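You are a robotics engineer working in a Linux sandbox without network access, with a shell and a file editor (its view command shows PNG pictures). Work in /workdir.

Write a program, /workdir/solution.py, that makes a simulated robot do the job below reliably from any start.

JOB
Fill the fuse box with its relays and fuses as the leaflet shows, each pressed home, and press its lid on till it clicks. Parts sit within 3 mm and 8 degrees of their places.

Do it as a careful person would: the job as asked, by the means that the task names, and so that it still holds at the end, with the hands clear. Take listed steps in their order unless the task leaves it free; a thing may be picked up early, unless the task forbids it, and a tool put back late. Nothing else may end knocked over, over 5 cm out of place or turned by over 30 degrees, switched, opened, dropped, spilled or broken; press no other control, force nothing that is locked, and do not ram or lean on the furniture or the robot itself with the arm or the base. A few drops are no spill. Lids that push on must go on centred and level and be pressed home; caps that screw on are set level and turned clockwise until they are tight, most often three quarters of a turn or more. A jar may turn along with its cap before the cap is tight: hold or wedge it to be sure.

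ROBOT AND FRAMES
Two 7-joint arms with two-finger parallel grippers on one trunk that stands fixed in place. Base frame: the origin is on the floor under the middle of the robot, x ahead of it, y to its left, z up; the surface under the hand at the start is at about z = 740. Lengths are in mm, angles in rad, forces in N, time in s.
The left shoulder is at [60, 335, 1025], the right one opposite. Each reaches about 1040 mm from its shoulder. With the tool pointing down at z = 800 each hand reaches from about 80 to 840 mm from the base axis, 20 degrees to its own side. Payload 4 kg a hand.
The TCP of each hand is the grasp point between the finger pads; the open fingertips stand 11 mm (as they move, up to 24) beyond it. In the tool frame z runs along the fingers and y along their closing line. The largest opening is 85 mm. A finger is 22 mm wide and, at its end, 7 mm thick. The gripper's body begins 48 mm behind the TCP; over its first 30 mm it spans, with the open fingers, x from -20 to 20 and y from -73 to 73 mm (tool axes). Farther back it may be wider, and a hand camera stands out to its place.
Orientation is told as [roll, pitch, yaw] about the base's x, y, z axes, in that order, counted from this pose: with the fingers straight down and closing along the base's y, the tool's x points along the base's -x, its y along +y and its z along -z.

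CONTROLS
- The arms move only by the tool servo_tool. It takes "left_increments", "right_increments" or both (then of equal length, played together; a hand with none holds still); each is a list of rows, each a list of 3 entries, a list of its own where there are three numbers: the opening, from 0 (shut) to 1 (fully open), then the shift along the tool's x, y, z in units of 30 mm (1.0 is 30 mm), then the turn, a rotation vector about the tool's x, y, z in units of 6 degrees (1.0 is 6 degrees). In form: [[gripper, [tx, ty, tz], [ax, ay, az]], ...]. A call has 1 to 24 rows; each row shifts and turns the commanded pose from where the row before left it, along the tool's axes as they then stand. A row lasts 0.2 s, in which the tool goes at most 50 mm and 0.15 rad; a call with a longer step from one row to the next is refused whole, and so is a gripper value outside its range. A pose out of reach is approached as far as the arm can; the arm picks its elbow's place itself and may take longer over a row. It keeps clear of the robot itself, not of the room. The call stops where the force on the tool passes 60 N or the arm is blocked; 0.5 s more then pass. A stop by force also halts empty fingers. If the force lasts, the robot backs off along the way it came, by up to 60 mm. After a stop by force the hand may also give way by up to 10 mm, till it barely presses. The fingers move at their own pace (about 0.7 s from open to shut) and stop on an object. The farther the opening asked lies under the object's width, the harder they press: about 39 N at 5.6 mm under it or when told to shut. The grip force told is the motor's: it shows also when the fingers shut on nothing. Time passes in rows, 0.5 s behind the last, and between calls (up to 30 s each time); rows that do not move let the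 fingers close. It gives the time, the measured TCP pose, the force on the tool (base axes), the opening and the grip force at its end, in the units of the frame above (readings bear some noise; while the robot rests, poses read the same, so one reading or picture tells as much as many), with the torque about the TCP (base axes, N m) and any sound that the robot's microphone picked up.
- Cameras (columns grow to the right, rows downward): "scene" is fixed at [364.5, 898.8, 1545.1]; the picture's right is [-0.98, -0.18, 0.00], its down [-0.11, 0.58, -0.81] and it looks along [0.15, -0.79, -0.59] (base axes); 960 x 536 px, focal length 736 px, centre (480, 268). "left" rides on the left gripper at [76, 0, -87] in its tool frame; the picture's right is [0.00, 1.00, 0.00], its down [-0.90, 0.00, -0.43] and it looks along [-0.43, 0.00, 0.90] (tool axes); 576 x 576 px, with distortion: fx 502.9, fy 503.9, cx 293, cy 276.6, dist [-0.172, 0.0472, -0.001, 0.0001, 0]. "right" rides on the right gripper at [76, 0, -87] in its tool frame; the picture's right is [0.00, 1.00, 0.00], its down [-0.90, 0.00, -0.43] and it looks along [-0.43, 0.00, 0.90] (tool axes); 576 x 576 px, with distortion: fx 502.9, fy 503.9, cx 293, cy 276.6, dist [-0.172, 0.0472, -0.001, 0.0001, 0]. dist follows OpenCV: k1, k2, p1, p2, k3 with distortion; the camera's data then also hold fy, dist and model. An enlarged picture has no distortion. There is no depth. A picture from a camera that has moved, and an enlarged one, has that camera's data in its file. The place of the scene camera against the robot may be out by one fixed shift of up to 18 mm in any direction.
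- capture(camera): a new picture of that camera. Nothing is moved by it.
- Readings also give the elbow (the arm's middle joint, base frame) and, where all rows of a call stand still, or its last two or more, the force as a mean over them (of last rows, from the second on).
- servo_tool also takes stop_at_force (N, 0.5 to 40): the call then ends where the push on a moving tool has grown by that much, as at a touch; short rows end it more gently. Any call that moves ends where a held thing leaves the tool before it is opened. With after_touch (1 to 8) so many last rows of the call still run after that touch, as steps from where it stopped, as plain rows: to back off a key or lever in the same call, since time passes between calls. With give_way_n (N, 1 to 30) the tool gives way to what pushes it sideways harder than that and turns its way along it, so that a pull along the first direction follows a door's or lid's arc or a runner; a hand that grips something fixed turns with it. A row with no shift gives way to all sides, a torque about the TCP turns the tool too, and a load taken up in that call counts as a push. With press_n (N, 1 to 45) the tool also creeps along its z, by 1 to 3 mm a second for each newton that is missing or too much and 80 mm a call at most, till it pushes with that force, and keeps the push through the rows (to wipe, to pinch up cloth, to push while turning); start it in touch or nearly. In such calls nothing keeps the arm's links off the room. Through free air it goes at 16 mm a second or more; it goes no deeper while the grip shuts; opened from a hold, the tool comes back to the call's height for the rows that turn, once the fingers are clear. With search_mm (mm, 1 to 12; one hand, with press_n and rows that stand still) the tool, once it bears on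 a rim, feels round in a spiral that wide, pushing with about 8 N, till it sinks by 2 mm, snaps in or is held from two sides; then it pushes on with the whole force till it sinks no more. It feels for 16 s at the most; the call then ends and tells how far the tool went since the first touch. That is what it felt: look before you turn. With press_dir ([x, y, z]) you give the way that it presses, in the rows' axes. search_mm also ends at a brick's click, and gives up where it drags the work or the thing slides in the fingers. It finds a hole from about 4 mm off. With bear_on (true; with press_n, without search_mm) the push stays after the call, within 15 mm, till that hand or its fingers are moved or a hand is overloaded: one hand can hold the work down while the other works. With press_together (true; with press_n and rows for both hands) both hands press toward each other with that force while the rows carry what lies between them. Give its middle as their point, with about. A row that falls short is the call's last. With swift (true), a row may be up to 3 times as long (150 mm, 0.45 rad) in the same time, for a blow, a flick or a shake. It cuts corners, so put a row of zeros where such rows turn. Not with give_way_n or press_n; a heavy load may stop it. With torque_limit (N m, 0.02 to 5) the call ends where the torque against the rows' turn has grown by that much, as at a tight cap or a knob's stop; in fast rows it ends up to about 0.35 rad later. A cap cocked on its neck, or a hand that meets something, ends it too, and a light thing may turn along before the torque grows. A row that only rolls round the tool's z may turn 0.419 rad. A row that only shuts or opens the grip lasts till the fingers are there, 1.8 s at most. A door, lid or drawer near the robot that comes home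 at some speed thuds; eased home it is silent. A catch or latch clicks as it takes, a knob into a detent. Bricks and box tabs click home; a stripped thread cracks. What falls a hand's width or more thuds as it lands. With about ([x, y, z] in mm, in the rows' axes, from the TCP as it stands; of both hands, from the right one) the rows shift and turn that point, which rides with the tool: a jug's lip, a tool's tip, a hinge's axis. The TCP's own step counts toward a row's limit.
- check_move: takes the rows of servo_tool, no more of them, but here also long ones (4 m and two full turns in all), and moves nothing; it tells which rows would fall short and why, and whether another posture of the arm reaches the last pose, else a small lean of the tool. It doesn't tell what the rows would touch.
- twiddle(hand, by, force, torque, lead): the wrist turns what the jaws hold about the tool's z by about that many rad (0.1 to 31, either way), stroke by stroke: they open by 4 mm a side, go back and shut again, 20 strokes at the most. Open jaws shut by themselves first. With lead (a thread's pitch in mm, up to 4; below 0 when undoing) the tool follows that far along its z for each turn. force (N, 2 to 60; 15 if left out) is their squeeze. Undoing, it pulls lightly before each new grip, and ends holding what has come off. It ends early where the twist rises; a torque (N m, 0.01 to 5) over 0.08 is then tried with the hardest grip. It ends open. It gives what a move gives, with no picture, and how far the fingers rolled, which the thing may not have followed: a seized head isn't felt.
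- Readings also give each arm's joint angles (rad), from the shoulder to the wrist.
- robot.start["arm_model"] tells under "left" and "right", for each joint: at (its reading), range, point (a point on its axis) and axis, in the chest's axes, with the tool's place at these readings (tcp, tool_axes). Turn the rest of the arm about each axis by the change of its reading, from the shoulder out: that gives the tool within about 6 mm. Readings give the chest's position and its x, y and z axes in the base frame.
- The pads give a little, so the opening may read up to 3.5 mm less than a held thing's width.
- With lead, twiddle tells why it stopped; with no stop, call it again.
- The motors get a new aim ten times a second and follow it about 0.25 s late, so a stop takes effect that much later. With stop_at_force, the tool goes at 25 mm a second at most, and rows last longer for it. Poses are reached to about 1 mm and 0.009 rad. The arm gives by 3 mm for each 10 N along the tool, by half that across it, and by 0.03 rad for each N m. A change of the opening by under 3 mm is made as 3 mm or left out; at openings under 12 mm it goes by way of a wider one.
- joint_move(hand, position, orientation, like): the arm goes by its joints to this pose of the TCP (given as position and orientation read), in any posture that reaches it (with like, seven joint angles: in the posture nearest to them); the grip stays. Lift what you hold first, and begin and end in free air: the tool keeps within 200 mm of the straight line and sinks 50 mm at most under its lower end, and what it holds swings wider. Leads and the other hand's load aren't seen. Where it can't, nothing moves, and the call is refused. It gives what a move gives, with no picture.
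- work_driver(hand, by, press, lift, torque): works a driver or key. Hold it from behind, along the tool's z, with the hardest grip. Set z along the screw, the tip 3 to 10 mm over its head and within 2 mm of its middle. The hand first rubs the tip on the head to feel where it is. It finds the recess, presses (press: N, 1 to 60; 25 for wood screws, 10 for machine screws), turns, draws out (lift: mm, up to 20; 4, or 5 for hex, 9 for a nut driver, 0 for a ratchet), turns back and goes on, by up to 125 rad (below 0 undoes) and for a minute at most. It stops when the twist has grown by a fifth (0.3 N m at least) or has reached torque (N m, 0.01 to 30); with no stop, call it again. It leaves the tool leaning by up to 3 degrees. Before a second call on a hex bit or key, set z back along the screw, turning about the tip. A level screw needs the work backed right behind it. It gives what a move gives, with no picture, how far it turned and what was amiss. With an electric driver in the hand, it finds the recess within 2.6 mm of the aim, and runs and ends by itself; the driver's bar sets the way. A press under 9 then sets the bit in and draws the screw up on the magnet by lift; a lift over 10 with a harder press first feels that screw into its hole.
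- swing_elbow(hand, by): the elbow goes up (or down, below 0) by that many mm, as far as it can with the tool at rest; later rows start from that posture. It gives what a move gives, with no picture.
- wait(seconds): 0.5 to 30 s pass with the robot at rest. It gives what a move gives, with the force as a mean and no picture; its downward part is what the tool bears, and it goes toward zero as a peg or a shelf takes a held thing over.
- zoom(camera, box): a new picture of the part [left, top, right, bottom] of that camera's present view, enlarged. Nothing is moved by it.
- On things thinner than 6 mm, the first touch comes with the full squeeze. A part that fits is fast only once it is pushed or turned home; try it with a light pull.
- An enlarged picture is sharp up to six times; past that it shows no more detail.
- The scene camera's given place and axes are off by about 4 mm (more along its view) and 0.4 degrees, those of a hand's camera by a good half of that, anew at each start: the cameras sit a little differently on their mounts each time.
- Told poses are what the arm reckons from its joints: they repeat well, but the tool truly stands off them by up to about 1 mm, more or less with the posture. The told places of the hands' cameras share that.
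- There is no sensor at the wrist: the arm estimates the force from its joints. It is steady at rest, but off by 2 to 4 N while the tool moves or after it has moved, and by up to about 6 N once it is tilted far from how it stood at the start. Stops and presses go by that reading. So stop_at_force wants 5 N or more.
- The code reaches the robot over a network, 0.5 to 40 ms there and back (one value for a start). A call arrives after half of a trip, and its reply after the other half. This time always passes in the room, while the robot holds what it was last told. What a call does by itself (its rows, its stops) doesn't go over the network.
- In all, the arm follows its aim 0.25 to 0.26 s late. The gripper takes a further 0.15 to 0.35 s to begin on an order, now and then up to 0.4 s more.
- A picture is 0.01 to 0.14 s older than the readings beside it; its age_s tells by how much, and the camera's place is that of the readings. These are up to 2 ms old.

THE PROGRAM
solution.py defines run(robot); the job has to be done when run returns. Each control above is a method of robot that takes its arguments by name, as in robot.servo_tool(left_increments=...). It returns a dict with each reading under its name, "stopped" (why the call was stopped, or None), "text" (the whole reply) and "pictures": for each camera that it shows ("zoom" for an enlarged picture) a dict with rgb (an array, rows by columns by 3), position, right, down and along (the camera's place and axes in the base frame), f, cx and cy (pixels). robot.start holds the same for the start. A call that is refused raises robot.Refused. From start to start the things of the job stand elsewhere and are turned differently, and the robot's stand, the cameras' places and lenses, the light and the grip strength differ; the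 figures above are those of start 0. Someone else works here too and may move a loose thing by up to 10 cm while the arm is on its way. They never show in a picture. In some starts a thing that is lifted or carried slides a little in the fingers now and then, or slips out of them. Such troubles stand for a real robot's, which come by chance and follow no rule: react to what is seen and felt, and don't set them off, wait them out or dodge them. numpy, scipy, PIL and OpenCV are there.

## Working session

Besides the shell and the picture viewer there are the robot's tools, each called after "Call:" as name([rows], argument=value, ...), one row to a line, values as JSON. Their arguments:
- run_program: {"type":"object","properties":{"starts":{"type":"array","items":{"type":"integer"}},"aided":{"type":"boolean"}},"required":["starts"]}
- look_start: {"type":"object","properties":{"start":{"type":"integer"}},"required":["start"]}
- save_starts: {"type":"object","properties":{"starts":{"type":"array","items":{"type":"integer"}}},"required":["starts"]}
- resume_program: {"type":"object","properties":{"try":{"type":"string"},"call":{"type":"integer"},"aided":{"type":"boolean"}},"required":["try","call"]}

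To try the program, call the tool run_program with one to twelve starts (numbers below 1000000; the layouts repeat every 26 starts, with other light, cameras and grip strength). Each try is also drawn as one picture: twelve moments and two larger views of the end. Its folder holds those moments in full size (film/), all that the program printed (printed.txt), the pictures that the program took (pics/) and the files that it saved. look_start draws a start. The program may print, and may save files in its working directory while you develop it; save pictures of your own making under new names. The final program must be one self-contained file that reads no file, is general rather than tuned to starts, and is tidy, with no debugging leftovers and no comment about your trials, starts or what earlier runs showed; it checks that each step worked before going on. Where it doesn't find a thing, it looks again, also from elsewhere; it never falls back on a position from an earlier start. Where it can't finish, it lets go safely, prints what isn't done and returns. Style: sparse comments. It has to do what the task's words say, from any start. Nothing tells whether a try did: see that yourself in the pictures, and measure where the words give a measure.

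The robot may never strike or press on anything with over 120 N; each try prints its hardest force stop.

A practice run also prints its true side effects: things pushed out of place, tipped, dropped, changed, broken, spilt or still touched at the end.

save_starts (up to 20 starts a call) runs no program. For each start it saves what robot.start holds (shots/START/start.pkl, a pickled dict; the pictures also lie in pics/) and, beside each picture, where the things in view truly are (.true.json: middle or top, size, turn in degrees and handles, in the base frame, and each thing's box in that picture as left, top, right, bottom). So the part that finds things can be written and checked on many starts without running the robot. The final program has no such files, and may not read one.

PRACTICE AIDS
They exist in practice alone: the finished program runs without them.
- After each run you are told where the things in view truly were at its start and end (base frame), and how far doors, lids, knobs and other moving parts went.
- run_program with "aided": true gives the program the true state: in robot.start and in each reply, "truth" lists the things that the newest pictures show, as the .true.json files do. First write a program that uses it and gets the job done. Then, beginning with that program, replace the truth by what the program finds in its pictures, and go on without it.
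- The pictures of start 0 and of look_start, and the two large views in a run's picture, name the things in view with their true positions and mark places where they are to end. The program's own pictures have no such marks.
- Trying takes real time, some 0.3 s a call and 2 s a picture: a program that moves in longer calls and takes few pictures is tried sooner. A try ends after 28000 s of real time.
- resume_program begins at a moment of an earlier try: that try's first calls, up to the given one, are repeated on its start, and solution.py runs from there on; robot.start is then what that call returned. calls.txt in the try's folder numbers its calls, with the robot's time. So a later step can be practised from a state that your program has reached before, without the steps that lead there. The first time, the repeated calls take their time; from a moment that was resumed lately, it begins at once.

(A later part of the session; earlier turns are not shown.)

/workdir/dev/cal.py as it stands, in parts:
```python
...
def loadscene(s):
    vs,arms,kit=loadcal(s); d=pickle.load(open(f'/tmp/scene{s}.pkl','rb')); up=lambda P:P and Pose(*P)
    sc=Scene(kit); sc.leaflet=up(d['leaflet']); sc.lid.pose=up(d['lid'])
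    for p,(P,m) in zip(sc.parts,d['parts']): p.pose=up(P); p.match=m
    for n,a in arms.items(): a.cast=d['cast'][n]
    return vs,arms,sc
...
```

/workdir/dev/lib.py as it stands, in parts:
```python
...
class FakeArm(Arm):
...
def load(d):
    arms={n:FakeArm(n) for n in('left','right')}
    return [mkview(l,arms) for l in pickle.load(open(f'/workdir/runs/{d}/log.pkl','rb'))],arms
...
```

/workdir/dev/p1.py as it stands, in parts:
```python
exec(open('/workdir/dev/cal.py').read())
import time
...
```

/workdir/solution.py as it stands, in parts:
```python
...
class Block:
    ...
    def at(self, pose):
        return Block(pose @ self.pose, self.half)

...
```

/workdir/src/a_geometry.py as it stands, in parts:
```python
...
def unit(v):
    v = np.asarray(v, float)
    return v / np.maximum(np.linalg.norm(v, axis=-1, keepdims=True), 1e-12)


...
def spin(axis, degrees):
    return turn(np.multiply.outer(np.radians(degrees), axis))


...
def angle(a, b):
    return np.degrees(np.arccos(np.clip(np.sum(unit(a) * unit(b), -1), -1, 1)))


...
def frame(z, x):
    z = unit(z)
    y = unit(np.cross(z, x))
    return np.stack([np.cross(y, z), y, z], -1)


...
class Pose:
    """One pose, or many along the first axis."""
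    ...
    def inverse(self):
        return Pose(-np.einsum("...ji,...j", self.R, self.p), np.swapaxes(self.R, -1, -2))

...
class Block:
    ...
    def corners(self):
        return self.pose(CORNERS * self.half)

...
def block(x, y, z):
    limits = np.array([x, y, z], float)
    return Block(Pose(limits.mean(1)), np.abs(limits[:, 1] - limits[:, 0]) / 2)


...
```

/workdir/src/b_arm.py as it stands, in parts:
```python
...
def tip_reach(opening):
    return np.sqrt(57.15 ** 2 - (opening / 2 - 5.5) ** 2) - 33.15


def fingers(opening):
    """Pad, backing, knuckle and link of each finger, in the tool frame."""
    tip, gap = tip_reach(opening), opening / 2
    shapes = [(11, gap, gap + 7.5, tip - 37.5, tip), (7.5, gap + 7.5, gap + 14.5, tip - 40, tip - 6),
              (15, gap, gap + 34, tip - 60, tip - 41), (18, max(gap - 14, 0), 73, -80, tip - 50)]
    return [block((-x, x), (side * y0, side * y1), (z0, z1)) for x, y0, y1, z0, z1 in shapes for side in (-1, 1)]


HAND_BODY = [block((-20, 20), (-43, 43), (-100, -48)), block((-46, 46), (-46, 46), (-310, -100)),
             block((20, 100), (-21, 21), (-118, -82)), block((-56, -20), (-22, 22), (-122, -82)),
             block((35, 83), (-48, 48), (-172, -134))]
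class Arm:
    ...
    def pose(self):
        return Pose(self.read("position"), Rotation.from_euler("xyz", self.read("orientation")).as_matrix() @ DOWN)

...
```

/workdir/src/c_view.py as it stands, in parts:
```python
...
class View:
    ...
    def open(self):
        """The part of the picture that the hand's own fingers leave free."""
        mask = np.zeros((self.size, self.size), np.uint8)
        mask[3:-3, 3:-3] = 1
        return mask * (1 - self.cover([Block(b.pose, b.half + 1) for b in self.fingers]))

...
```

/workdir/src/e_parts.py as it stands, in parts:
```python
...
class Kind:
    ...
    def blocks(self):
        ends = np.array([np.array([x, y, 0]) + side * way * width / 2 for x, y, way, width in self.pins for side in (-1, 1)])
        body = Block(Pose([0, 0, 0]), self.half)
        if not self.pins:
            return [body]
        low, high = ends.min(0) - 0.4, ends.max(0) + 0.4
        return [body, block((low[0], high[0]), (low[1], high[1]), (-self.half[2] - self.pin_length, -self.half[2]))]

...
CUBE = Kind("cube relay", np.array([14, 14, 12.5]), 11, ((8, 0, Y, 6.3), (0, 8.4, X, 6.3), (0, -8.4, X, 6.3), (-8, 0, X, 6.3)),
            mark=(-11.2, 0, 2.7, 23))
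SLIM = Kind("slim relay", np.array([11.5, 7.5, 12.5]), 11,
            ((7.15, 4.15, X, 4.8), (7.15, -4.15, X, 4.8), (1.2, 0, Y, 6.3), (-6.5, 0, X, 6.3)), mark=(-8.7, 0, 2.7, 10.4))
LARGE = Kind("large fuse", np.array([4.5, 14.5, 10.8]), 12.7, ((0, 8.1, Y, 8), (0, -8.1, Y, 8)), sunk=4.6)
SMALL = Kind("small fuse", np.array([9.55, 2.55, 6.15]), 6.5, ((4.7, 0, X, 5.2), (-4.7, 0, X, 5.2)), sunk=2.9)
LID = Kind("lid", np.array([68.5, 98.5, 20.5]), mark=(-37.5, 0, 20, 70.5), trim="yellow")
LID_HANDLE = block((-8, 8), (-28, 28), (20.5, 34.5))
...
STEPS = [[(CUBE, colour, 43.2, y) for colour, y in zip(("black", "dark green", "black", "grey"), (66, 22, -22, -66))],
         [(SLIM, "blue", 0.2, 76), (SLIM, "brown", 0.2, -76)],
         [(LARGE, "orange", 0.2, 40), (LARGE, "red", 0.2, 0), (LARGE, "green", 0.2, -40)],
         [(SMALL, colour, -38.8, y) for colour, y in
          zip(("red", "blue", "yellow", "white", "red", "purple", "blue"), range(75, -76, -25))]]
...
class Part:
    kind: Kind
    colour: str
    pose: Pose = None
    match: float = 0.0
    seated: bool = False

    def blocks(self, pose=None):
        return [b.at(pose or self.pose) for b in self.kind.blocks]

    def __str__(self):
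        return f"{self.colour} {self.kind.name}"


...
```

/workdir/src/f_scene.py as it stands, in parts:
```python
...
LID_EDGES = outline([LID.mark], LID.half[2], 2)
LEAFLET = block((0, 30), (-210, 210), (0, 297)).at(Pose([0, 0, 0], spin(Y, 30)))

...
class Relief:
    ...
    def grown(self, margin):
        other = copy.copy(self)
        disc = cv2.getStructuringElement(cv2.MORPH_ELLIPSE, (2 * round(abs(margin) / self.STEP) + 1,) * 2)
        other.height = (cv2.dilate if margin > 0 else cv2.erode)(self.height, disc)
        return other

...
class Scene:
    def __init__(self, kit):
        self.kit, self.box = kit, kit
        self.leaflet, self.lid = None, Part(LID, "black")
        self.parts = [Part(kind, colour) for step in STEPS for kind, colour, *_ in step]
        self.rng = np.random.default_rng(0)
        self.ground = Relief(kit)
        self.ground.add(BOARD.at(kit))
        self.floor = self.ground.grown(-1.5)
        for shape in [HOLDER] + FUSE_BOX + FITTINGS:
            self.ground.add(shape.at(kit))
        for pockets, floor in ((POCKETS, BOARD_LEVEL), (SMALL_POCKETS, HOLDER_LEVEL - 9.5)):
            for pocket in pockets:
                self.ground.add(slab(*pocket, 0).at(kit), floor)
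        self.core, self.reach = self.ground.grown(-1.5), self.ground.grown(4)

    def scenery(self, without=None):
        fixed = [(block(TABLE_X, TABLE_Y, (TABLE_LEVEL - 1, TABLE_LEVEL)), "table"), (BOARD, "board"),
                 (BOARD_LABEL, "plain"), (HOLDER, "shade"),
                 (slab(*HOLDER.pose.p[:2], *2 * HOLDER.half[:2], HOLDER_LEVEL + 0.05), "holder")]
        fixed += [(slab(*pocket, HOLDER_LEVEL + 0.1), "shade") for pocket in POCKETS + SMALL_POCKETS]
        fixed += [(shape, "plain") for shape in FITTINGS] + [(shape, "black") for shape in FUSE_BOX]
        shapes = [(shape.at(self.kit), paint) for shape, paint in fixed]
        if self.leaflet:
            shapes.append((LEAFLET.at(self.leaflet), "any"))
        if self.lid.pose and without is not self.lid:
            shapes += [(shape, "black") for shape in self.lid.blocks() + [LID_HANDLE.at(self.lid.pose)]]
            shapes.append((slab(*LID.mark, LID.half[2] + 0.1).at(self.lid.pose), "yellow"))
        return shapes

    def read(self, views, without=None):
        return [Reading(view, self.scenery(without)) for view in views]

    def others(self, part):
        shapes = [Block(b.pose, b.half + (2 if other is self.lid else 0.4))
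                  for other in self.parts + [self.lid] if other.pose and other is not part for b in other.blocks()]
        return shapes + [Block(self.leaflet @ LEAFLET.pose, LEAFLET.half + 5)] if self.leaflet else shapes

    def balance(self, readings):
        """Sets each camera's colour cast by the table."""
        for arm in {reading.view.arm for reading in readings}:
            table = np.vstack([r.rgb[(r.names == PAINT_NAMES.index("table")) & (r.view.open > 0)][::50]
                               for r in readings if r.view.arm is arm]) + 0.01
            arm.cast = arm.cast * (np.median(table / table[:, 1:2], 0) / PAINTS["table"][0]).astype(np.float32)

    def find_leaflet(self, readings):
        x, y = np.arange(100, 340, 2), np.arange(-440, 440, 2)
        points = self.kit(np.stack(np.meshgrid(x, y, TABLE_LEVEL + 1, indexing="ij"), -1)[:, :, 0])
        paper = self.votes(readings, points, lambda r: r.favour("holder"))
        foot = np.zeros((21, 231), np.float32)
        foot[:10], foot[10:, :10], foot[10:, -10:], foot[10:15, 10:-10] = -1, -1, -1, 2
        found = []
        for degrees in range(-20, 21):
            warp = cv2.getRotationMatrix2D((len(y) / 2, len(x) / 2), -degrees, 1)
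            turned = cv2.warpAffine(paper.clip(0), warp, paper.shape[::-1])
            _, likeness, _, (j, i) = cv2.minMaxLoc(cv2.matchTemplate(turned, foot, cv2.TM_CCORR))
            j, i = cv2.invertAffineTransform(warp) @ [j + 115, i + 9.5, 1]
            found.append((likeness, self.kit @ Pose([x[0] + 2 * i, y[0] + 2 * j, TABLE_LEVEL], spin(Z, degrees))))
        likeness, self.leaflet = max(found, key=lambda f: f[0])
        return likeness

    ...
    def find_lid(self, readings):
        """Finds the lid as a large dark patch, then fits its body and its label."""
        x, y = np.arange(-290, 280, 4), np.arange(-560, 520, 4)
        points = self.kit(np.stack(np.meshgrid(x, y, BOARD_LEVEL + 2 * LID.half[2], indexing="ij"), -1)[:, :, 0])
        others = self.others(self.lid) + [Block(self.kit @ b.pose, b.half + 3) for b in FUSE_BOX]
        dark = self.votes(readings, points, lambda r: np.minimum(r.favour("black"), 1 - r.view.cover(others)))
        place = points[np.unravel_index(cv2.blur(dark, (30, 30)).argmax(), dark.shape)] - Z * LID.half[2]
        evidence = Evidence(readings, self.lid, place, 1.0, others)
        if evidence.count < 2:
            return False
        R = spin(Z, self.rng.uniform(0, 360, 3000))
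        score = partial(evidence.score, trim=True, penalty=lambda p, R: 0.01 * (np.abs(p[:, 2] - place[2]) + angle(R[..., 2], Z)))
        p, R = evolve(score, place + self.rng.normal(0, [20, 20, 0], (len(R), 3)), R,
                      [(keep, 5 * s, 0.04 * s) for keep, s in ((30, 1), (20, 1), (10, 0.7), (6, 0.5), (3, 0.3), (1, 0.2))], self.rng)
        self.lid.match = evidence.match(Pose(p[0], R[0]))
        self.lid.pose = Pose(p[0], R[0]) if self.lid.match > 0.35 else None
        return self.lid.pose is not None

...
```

View /workdir/view/a.png

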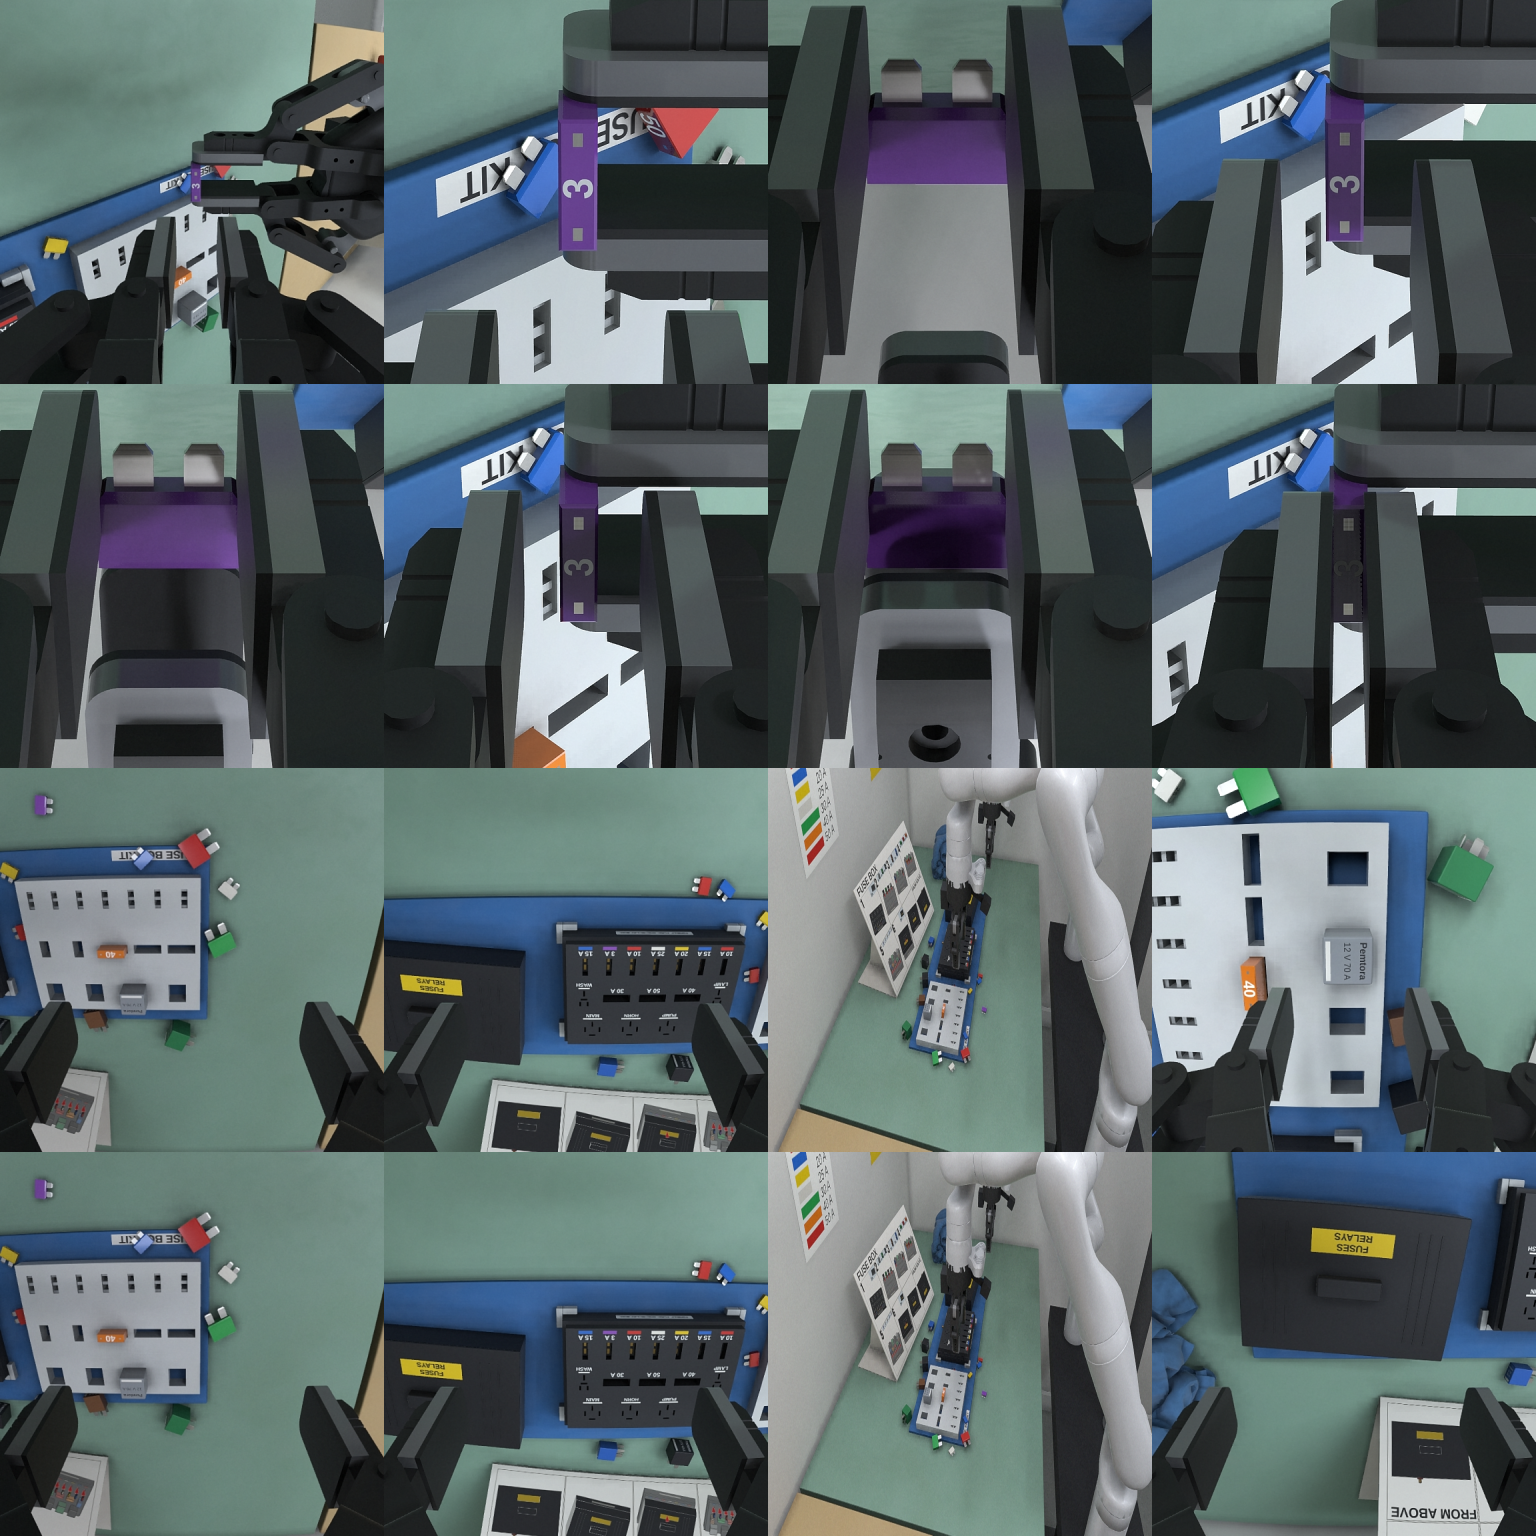

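```bash
cd /workdir; sed -i 's/\[Block(b.pose, b.half + 1) for b in self.fingers\]/[b.grown(1) for b in self.fingers]/' src/c_view.py
python - <<'E'
p='src/f_scene.py'; s=open(p).read()
s=s.replace("shapes = [Block(b.pose, b.half + (2 if other is self.lid else 0.4))","shapes = [b.grown(2 if other is self.lid else 0.4)")
s=s.replace("[Block(self.leaflet @ LEAFLET.pose, LEAFLET.half + 5)]","[LEAFLET.at(self.leaflet).grown(5)]")
s=s.replace("[Block(self.kit @ b.pose, b.half + 3) for b in FUSE_BOX]","[b.at(self.kit).grown(3) for b in FUSE_BOX]")
s=s.replace('''LEAFLET = block((0, 30), (-210, 210), (0, 297)).at(Pose([0, 0, 0], spin(Y, 30)))''','''TABLE = block((-900, 900), (-900, 900), (TABLE_LEVEL - 200, TABLE_LEVEL))
LEAFLET = block((0, 30), (-210, 210), (0, 297))''')
s=s.replace("spin(Z, degrees))))\n        likeness, self.leaflet","spin(Z, degrees) @ spin(Y, 30))))\n        likeness, self.leaflet")
s=s.replace('''    def balance(self, readings):''','''    def room(self, tools, shapes, margin=0.0, without=None):
        """How far a hand stays from everything at these poses, with the things widened by a margin."""
        fixed = [b.grown([margin, margin, 0]) for b in [TABLE, BOARD, HOLDER] + FUSE_BOX + FITTINGS]
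        room = gap(fixed, shapes, self.kit.inverse() @ tools)
        if self.leaflet:
            room = np.minimum(room, gap([LEAFLET.grown(10 + margin)], shapes, self.leaflet.inverse() @ tools))
        for part in self.parts + [self.lid]:
            if part.pose and part is not without:
                near = np.linalg.norm(tools.p - part.pose.p, axis=1) < 170 + part.kind.radius
                if near.any():
                    blocks = [b.grown([margin, margin, 0] if part.seated else margin) for b in part.kind.blocks]
                    room[near] = np.minimum(room[near], gap(blocks, shapes, part.pose.inverse() @ tools[near]))
        return room

    def balance(self, readings):''')
s=s.replace("for shape in self.lid.blocks() + [LID_HANDLE.at(self.lid.pose)]]","for shape in self.lid.blocks()]")
open(p,'w').write(s)
p='src/e_parts.py'; s=open(p).read()
s=s.replace('''        if not self.pins:
            return [body]
''','''        if not self.pins:
            return [body, LID_HANDLE]
''')
s=s.replace('''    pose: Pose = None
    match: float = 0.0
''','''    place: tuple = (0, 0)
    pose: Pose = None
    match: float = 0.0
''')
open(p,'w').write(s)
p='src/f_scene.py'; s=open(p).read()
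s=s.replace("[Part(kind, colour) for step in STEPS for kind, colour, *_ in step]","[Part(kind, colour, (x, y)) for step in STEPS for kind, colour, x, y in step]")
s=s.replace('''    def scenery(self, without=None):''','''    def seat(self, part):
        return self.box @ Pose([*part.place, part.kind.half[2] - part.kind.sunk])

    def scenery(self, without=None):''')
open(p,'w').write(s)
p='dev/cal.py'; s=open(p).read()
s=s.replace("sc.leaflet=up(d['leaflet']);","sc.leaflet=up(d['leaflet']); sc.leaflet=sc.leaflet if sc.leaflet.R[2,2]<.99 else sc.leaflet@Pose([0,0,0],spin(Y,30));")
open(p,'w').write(s)
E
cat > src/g_plan.py <<'E'


# ---------------------------------------------------------------- holds and plans

HOVER = 45.0
NEVER = 1e3


@dataclass(eq=False)
class Hold:
    """The tool's pose in a part's frame, the width between the pads and how big a patch they bite on."""
    tool: Pose
    width: float
    bite: np.ndarray

    def __getitem__(self, which):
        return Hold(self.tool[which], self.width, self.bite[which])

    def opening(self, spare):
        return max(self.width + 2 * spare, 12.5)

    def hand(self, spare):
        """The room that the hand takes up while it closes from so far off."""
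        pairs = zip(fingers(self.width), fingers(self.opening(spare)))
        return [block(*np.c_[c.min(0), c.max(0)]) for c in (np.vstack([a.corners(), b.corners()]) for a, b in pairs)] + HAND_BODY


def hold_of(kind, tools):
    """Holds from tool poses that all close along the same axis of the part."""
    shape = LID_HANDLE if kind is LID else kind.blocks[0]
    axis = np.abs(tools.R[0, :, 1]).argmax()
    flat = np.delete(np.arange(3), axis)
    face = np.zeros((25 * 25, 3))
    face[:, flat] = np.mgrid[-1:1:25j, -1:1:25j].reshape(2, -1).T * shape.half[flat]
    width = 2 * shape.half[axis]
    x, _, z = np.moveaxis((shape.pose(face) - tools.p[:, None]) @ tools.R, -1, 0)
    x, z = np.abs(x) - 6.5, z - tip_reach(width) + 4.5
    within_pad = 4.5 - np.hypot(x.clip(0), z.clip(0)) - np.maximum(x, z).clip(None, 0)
    return Hold(tools, width, 2 * np.minimum(within_pad, (shape.half - np.abs(face))[:, flat].min(1)).max(1))


def holds_at(kind, axis, grips):
    """Holds from pairs of approach and place of the fingertips, each with the camera on either side."""
    shape = LID_HANDLE if kind is LID else kind.blocks[0]
    way, tip = np.array(grips * 2).transpose(1, 0, 2)
    R = frame(way, np.cross(np.eye(3)[axis], way) * np.repeat([[1], [-1]], len(grips), 0))
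    return hold_of(kind, Pose(shape.pose(tip) - way * tip_reach(2 * shape.half[axis]), R))


@cache
def picking_holds(kind):
    half, result = LID_HANDLE.half if kind is LID else kind.half, []
    for axis in (0,) if kind is LID else (0, 1):
        grips = []
        for way in spin(np.eye(3)[axis], np.arange(0, 360, 15)) @ -Z:
            side = np.cross(np.eye(3)[axis], way)
            deep, wide = np.abs(way) @ half, np.abs(side) @ half
            depths = [depth for depth in (1.5, 2.5, 3.5, 4.4, 5.5, 7, 8.2, 10, 12.5, 16, 20) if depth < 2 * deep + 1]
            shifts = [0] + [s * (11 + wide - cover) for s in (-1, 1) for cover in (4, 5.5, 7, 9, 11, 14, 18) if cover < 11 + wide]
            grips += [(way, way * (depth - deep) + side * shift) for depth in depths for shift in shifts[:1 if kind is LID else None]]
        holds = holds_at(kind, axis, grips)
        result.append(holds[holds.bite > 1.2])
    return result


@cache
def taking_holds(kind):
    """The few holds that a hand takes a part over with: by the head, or clear of the head from the side."""
    half, result = kind.half, []
    deep = min(0.8 * half[2], 10)
    for axis in (0, 1):
        side = np.eye(3)[1 - axis]
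        grips = [(way, Z * (half[2] - depth)) for way in spin(np.eye(3)[axis], [0, -14, 14, -26, 26]) @ -Z
                 for depth in {deep, min(deep, 5.8)}]
        grips += [(way, way * reach + Z * (half[2] - deep - 13)) for way in (side, -side)
                  for reach in (-min(2, 0.4 * half @ side), half @ side)]
        result.append(holds_at(kind, axis, grips))
    return result


def crowding(room):
    return np.where(room < 0.7, NEVER, 0.35 * np.clip(3 - room, 0, None))


def effort(arm, tools):
    strain = arm.strain(tools.p, tools.R)
    return np.where(strain > 0.9, NEVER, 2 * strain ** 2)


def passing_cost(giving, taking):
    """Per pair of holds: the cost of both hands meeting on the part."""
    first, second = np.mgrid[:len(giving.bite), :len(taking.bite)].reshape(2, -1)
    relative = giving.tool[first].inverse() @ taking.tool[second]
    apart = np.degrees(np.arccos(relative.R[:, 2, 2].clip(-1, 1)))
    room = np.full(len(apart), -1.0)
    some = np.flatnonzero((apart > 55) & (apart < 140))
    for rows in np.array_split(some, len(some) // 2000 + 1):
        room[rows] = gap(giving.hand(3.5), taking.hand(3.5), relative[rows])
    return (1 + crowding(room) + ((apart - 90) / 70) ** 2 + 6 / taking.bite[second] ** 2).reshape(len(giving.bite), -1)


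@cache
def passing_table(kind):
    return np.block([[passing_cost(a, b) for b in taking_holds(kind)] for a in taking_holds(kind)])


@dataclass
class Pick:
    cost: float
    arm: Arm = None
    hold: Hold = None
    spare: float = 0.0


class Planner:
    """Weighs the ways of getting a part from where it lies to its seat; a hand-over costs about 1."""
    GRADES = ((5.5, 4, 0), (3.5, 2, 0.5), (2, 0.7, 2))
    DETOUR = 6.0

    def __init__(self, scene, arms, part):
        self.scene, self.arms, self.part = scene, arms, part
        self.takers = [] if part.kind is LID else taking_holds(part.kind)
        self.onward = {arm: np.concatenate([self.seating_cost(arm, holds) for holds in self.takers] + [[]]) for arm in arms}
        for _ in range(3 if self.takers else 0):
            for arm, other in (arms, arms[::-1]):
                self.onward[arm] = np.minimum(self.onward[arm], (passing_table(part.kind) + self.onward[other]).min(1))

    def other(self, arm):
        return self.arms[arm is self.arms[0]]

    def seating_cost(self, arm, holds):
        kind, tools = self.part.kind, self.scene.seat(self.part) @ holds.tool
        tilt = angle(tools.R[..., 2], -Z)
        off_centre = np.abs((holds.tool.inverse() @ Pose(Z * kind.half[2])).p[:, 0])
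        cost = (np.maximum(effort(arm, tools), effort(arm, tools + Z * HOVER)) + (tilt / 30) ** 2 + (off_centre / 7) ** 2
                + 12 / holds.bite ** 2 + 1.5 * (kind in (LARGE, SMALL) and holds.width > 10) + NEVER * (tilt > 32))
        some = cost < NEVER
        if some.any():
            cost[some] += crowding(self.scene.room(tools[some], holds.hand(3), 0, self.part))
        return cost

    def passing_options(self, arm, holds):
        costs = np.hstack([passing_cost(holds, takers) for takers in self.takers] + [np.zeros((len(holds.bite), 0))])
        return costs + self.onward[self.other(arm)]

    def next_hold(self, arm, hold):
        """The cost of handing the part over and the other hand's hold for it."""
        costs = self.passing_options(arm, hold[None])[0]
        takers = [holds[k] for holds in self.takers for k in range(len(holds.bite))]
        return (costs.min(), takers[costs.argmin()]) if takers else (NEVER, None)

    def pick(self, bias=lambda arm, tools: 0, detour=DETOUR):
        best, part = Pick(NEVER), self.part
        for arm, holds in itertools.product(self.arms, picking_holds(part.kind)):
            tools = part.pose @ holds.tool
            tilt = angle(tools.R[..., 2], -Z)
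            cost = (np.maximum(effort(arm, tools), effort(arm, tools + 30 * way_out(tools))) + 0.8 * (tilt / 45) ** 2
                    + 9 / holds.bite ** 2 + NEVER * (tilt > 50) + bias(arm, tools))
            some = cost < best.cost
            if not some.any():
                continue
            holds, tools, cost = holds[some], tools[some], cost[some]
            grades = []
            for spare, margin, price in self.GRADES:
                room = np.min([self.scene.room(tools + rise * way_out(tools), holds.hand(spare), margin, part) for rise in (0, 12)], 0)
                grades.append(np.where(room < -0.5, NEVER, price + 0.3 * np.clip(1.2 - room, 0, None) ** 2))
            cost, grade = cost + np.min(grades, 0), np.argmin(grades, 0)
            order = np.argsort(cost)
            for rows in np.array_split(order, len(order) // 100 + 1):
                if cost[rows[0]] >= best.cost:
                    break
                total = cost[rows] + np.minimum(self.seating_cost(arm, holds[rows]),
                                                self.passing_options(arm, holds[rows]).min(1, initial=detour))
                if total.min() < best.cost:
                    k = rows[total.argmin()]
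                    best = Pick(total.min(), arm, holds[k], self.GRADES[grade[k]][0])
        return best


def way_out(tools):
    """Upward, as nearly as the pads allow."""
    closing = tools.R[..., 1]
    return unit(Z - closing * closing[..., 2:])
E
cat > dev/q1.py <<'E'
exec(open('/workdir/dev/cal.py').read())
import time
cv2.setNumThreads(1)
def fastscene(s):
    d=pickle.load(open(f'/tmp/scene{s}.pkl','rb')); up=lambda P:P and Pose(*P)
    sc=Scene(up(d['kit'])); sc.leaflet=up(d['leaflet']); sc.leaflet=sc.leaflet if sc.leaflet.R[2,2]<.99 else sc.leaflet@Pose([0,0,0],spin(Y,30)); sc.lid.pose=up(d['lid'])
    for p,(P,m) in zip(sc.parts,d['parts']): p.pose=up(P); p.match=m
    return sc,(FakeArm('left'),FakeArm('right'))
def chain(pl,pk):
    arm,hold=pk.arm,pk.hold; out=''
    for _ in range(5):
        out+=arm.name[0].upper()
        c=pl.seating_cost(arm,hold[None])[0]; c2,h=pl.next_hold(arm,hold)
        if min(c,c2)>pl.DETOUR: return out+'-down'
        if c<=c2: return out+f' t{angle(hold.tool.R[:,2],-Z):.0f} w{hold.width:.0f}'
        arm,hold=pl.other(arm),h
if __name__=='__main__':
  for s in map(int,sys.argv[1:]):
    sc,arms=fastscene(s); t=time.time(); costs=[]
    for kind in (CUBE,SLIM,LARGE,SMALL,LID):
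        todo=[p for p in sc.parts+[sc.lid] if p.kind is kind]
        while todo:
            plans=[]
            for p in todo:
                pl=Planner(sc,arms,p); plans.append((pl.pick(),pl,p))
                if plans[-1][0].cost<3.5: break
            pk,pl,p=min(plans,key=lambda x:x[0].cost); costs.append(pk.cost)
            if pk.cost>3.5 or len(sys.argv)==2:
                print(' ',s,p,(sc.kit.inverse()@p.pose).p.round(),'world',p.pose.p[:2].round(),'tilt',angle(p.pose.R[:,2],Z).round(),'cost',round(pk.cost,1),pk.arm and (chain(pl,pk),'bite',pk.hold.bite.round(1).item(),'sp',pk.spare,'ptilt',angle((p.pose@pk.hold.tool).R[:,2],-Z).round().item()))
            todo.remove(p); p.pose=sc.seat(p); p.seated=True
    print(s,'t',round(time.time()-t),np.array(costs).round(1),flush=True)
E
sed -i 's/^LID = Kind("lid", np.array(\[68.5, 98.5, 20.5\]), /&sunk=10, /' src/e_parts.py; OMP_NUM_THREADS=1 python dev/q1.py 0
```

```text
  0 black cube relay [137.  59. -30.] world [ 736. -130.] tilt 90.0 cost 1.8 ('RL t14 w28', 'bite', 7.5, 'sp', 5.5, 'ptilt', 15.0)
  0 dark green cube relay [136. 316. -31.] world [734. 126.] tilt 90.0 cost 1.6 ('LR t0 w28', 'bite', 9.3, 'sp', 5.5, 'ptilt', 15.0)
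  0 black cube relay [112. 143. -22.] world [711. -47.] tilt 90.0 cost 1.9 ('LR t0 w28', 'bite', 8.3, 'sp', 5.5, 'ptilt', 30.0)
  0 grey cube relay [ 64. 268.  -7.] world [663.  78.] tilt 1.0 cost 0.7 ('R t15 w28', 'bite', 16.7, 'sp', 5.5, 'ptilt', 14.0)
  0 blue slim relay [138. -42. -36.] world [ 737. -232.] tilt 90.0 cost 2.1 ('RL t14 w15', 'bite', 5.0, 'sp', 5.5, 'ptilt', 1.0)
  0 brown slim relay [107. 210. -29.] world [706.  20.] tilt 91.0 cost 1.6 ('LR t0 w15', 'bite', 6.2, 'sp', 5.5, 'ptilt', 16.0)
  0 orange large fuse [  5. 248. -12.] world [603.  58.] tilt 1.0 cost 0.1 ('R t0 w9', 'bite', 12.4, 'sp', 5.5, 'ptilt', 1.0)
  0 red large fuse [-99. 338. -32.] world [499. 149.] tilt 91.0 cost 1.5 ('LR t0 w9', 'bite', 6.8, 'sp', 5.5, 'ptilt', 1.0)
  0 green large fuse [  7. 369. -35.] world [605. 180.] tilt 97.0 cost 4.1 ('LR t0 w9', 'bite', 3.8, 'sp', 2, 'ptilt', 13.0)
  0 red small fuse [-10. 134. -33.] world [589. -56.] tilt 91.0 cost 3.0 ('LR t0 w5', 'bite', 3.1, 'sp', 5.5, 'ptilt', 2.0)
  0 white small fuse [-55. 375. -41.] world [543. 185.] tilt 90.0 cost 4.0 ('LR t0 w5', 'bite', 3.1, 'sp', 3.5, 'ptilt', 2.0)
  0 purple small fuse [-149.  178.  -41.] world [449. -12.] tilt 87.0 cost 4.2 ('LR t0 w5', 'bite', 3.2, 'sp', 5.5, 'ptilt', 3.0)
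  0 blue small fuse [-90. 285. -34.] world [508.  95.] tilt 89.0 cost 5.4 ('LR t0 w5', 'bite', 3.1, 'sp', 2, 'ptilt', 1.0)
  0 red small fuse [-117.   56.  -41.] world [ 482. -134.] tilt 92.0 cost 1000.0 None
  0 blue small fuse [-115.   80.  -39.] world [ 484. -109.] tilt 116.0 cost 1000.0 None
  0 yellow small fuse [-83. 134. -33.] world [516. -56.] tilt 91.0 cost 1000.0 None
  0 black lid [  19. -247.  -15.] world [ 617. -437.] tilt 0.0 cost 0.1 ('R t0 w16', 'bite', 12.2, 'sp', 5.5, 'ptilt', 0.0)
0 t 21 [   1.8    1.6    1.9    0.7    2.1    1.6    0.1    1.5    4.1    3.     4.     4.2    5.4 1000.  1000.  1000.     0.1]
```

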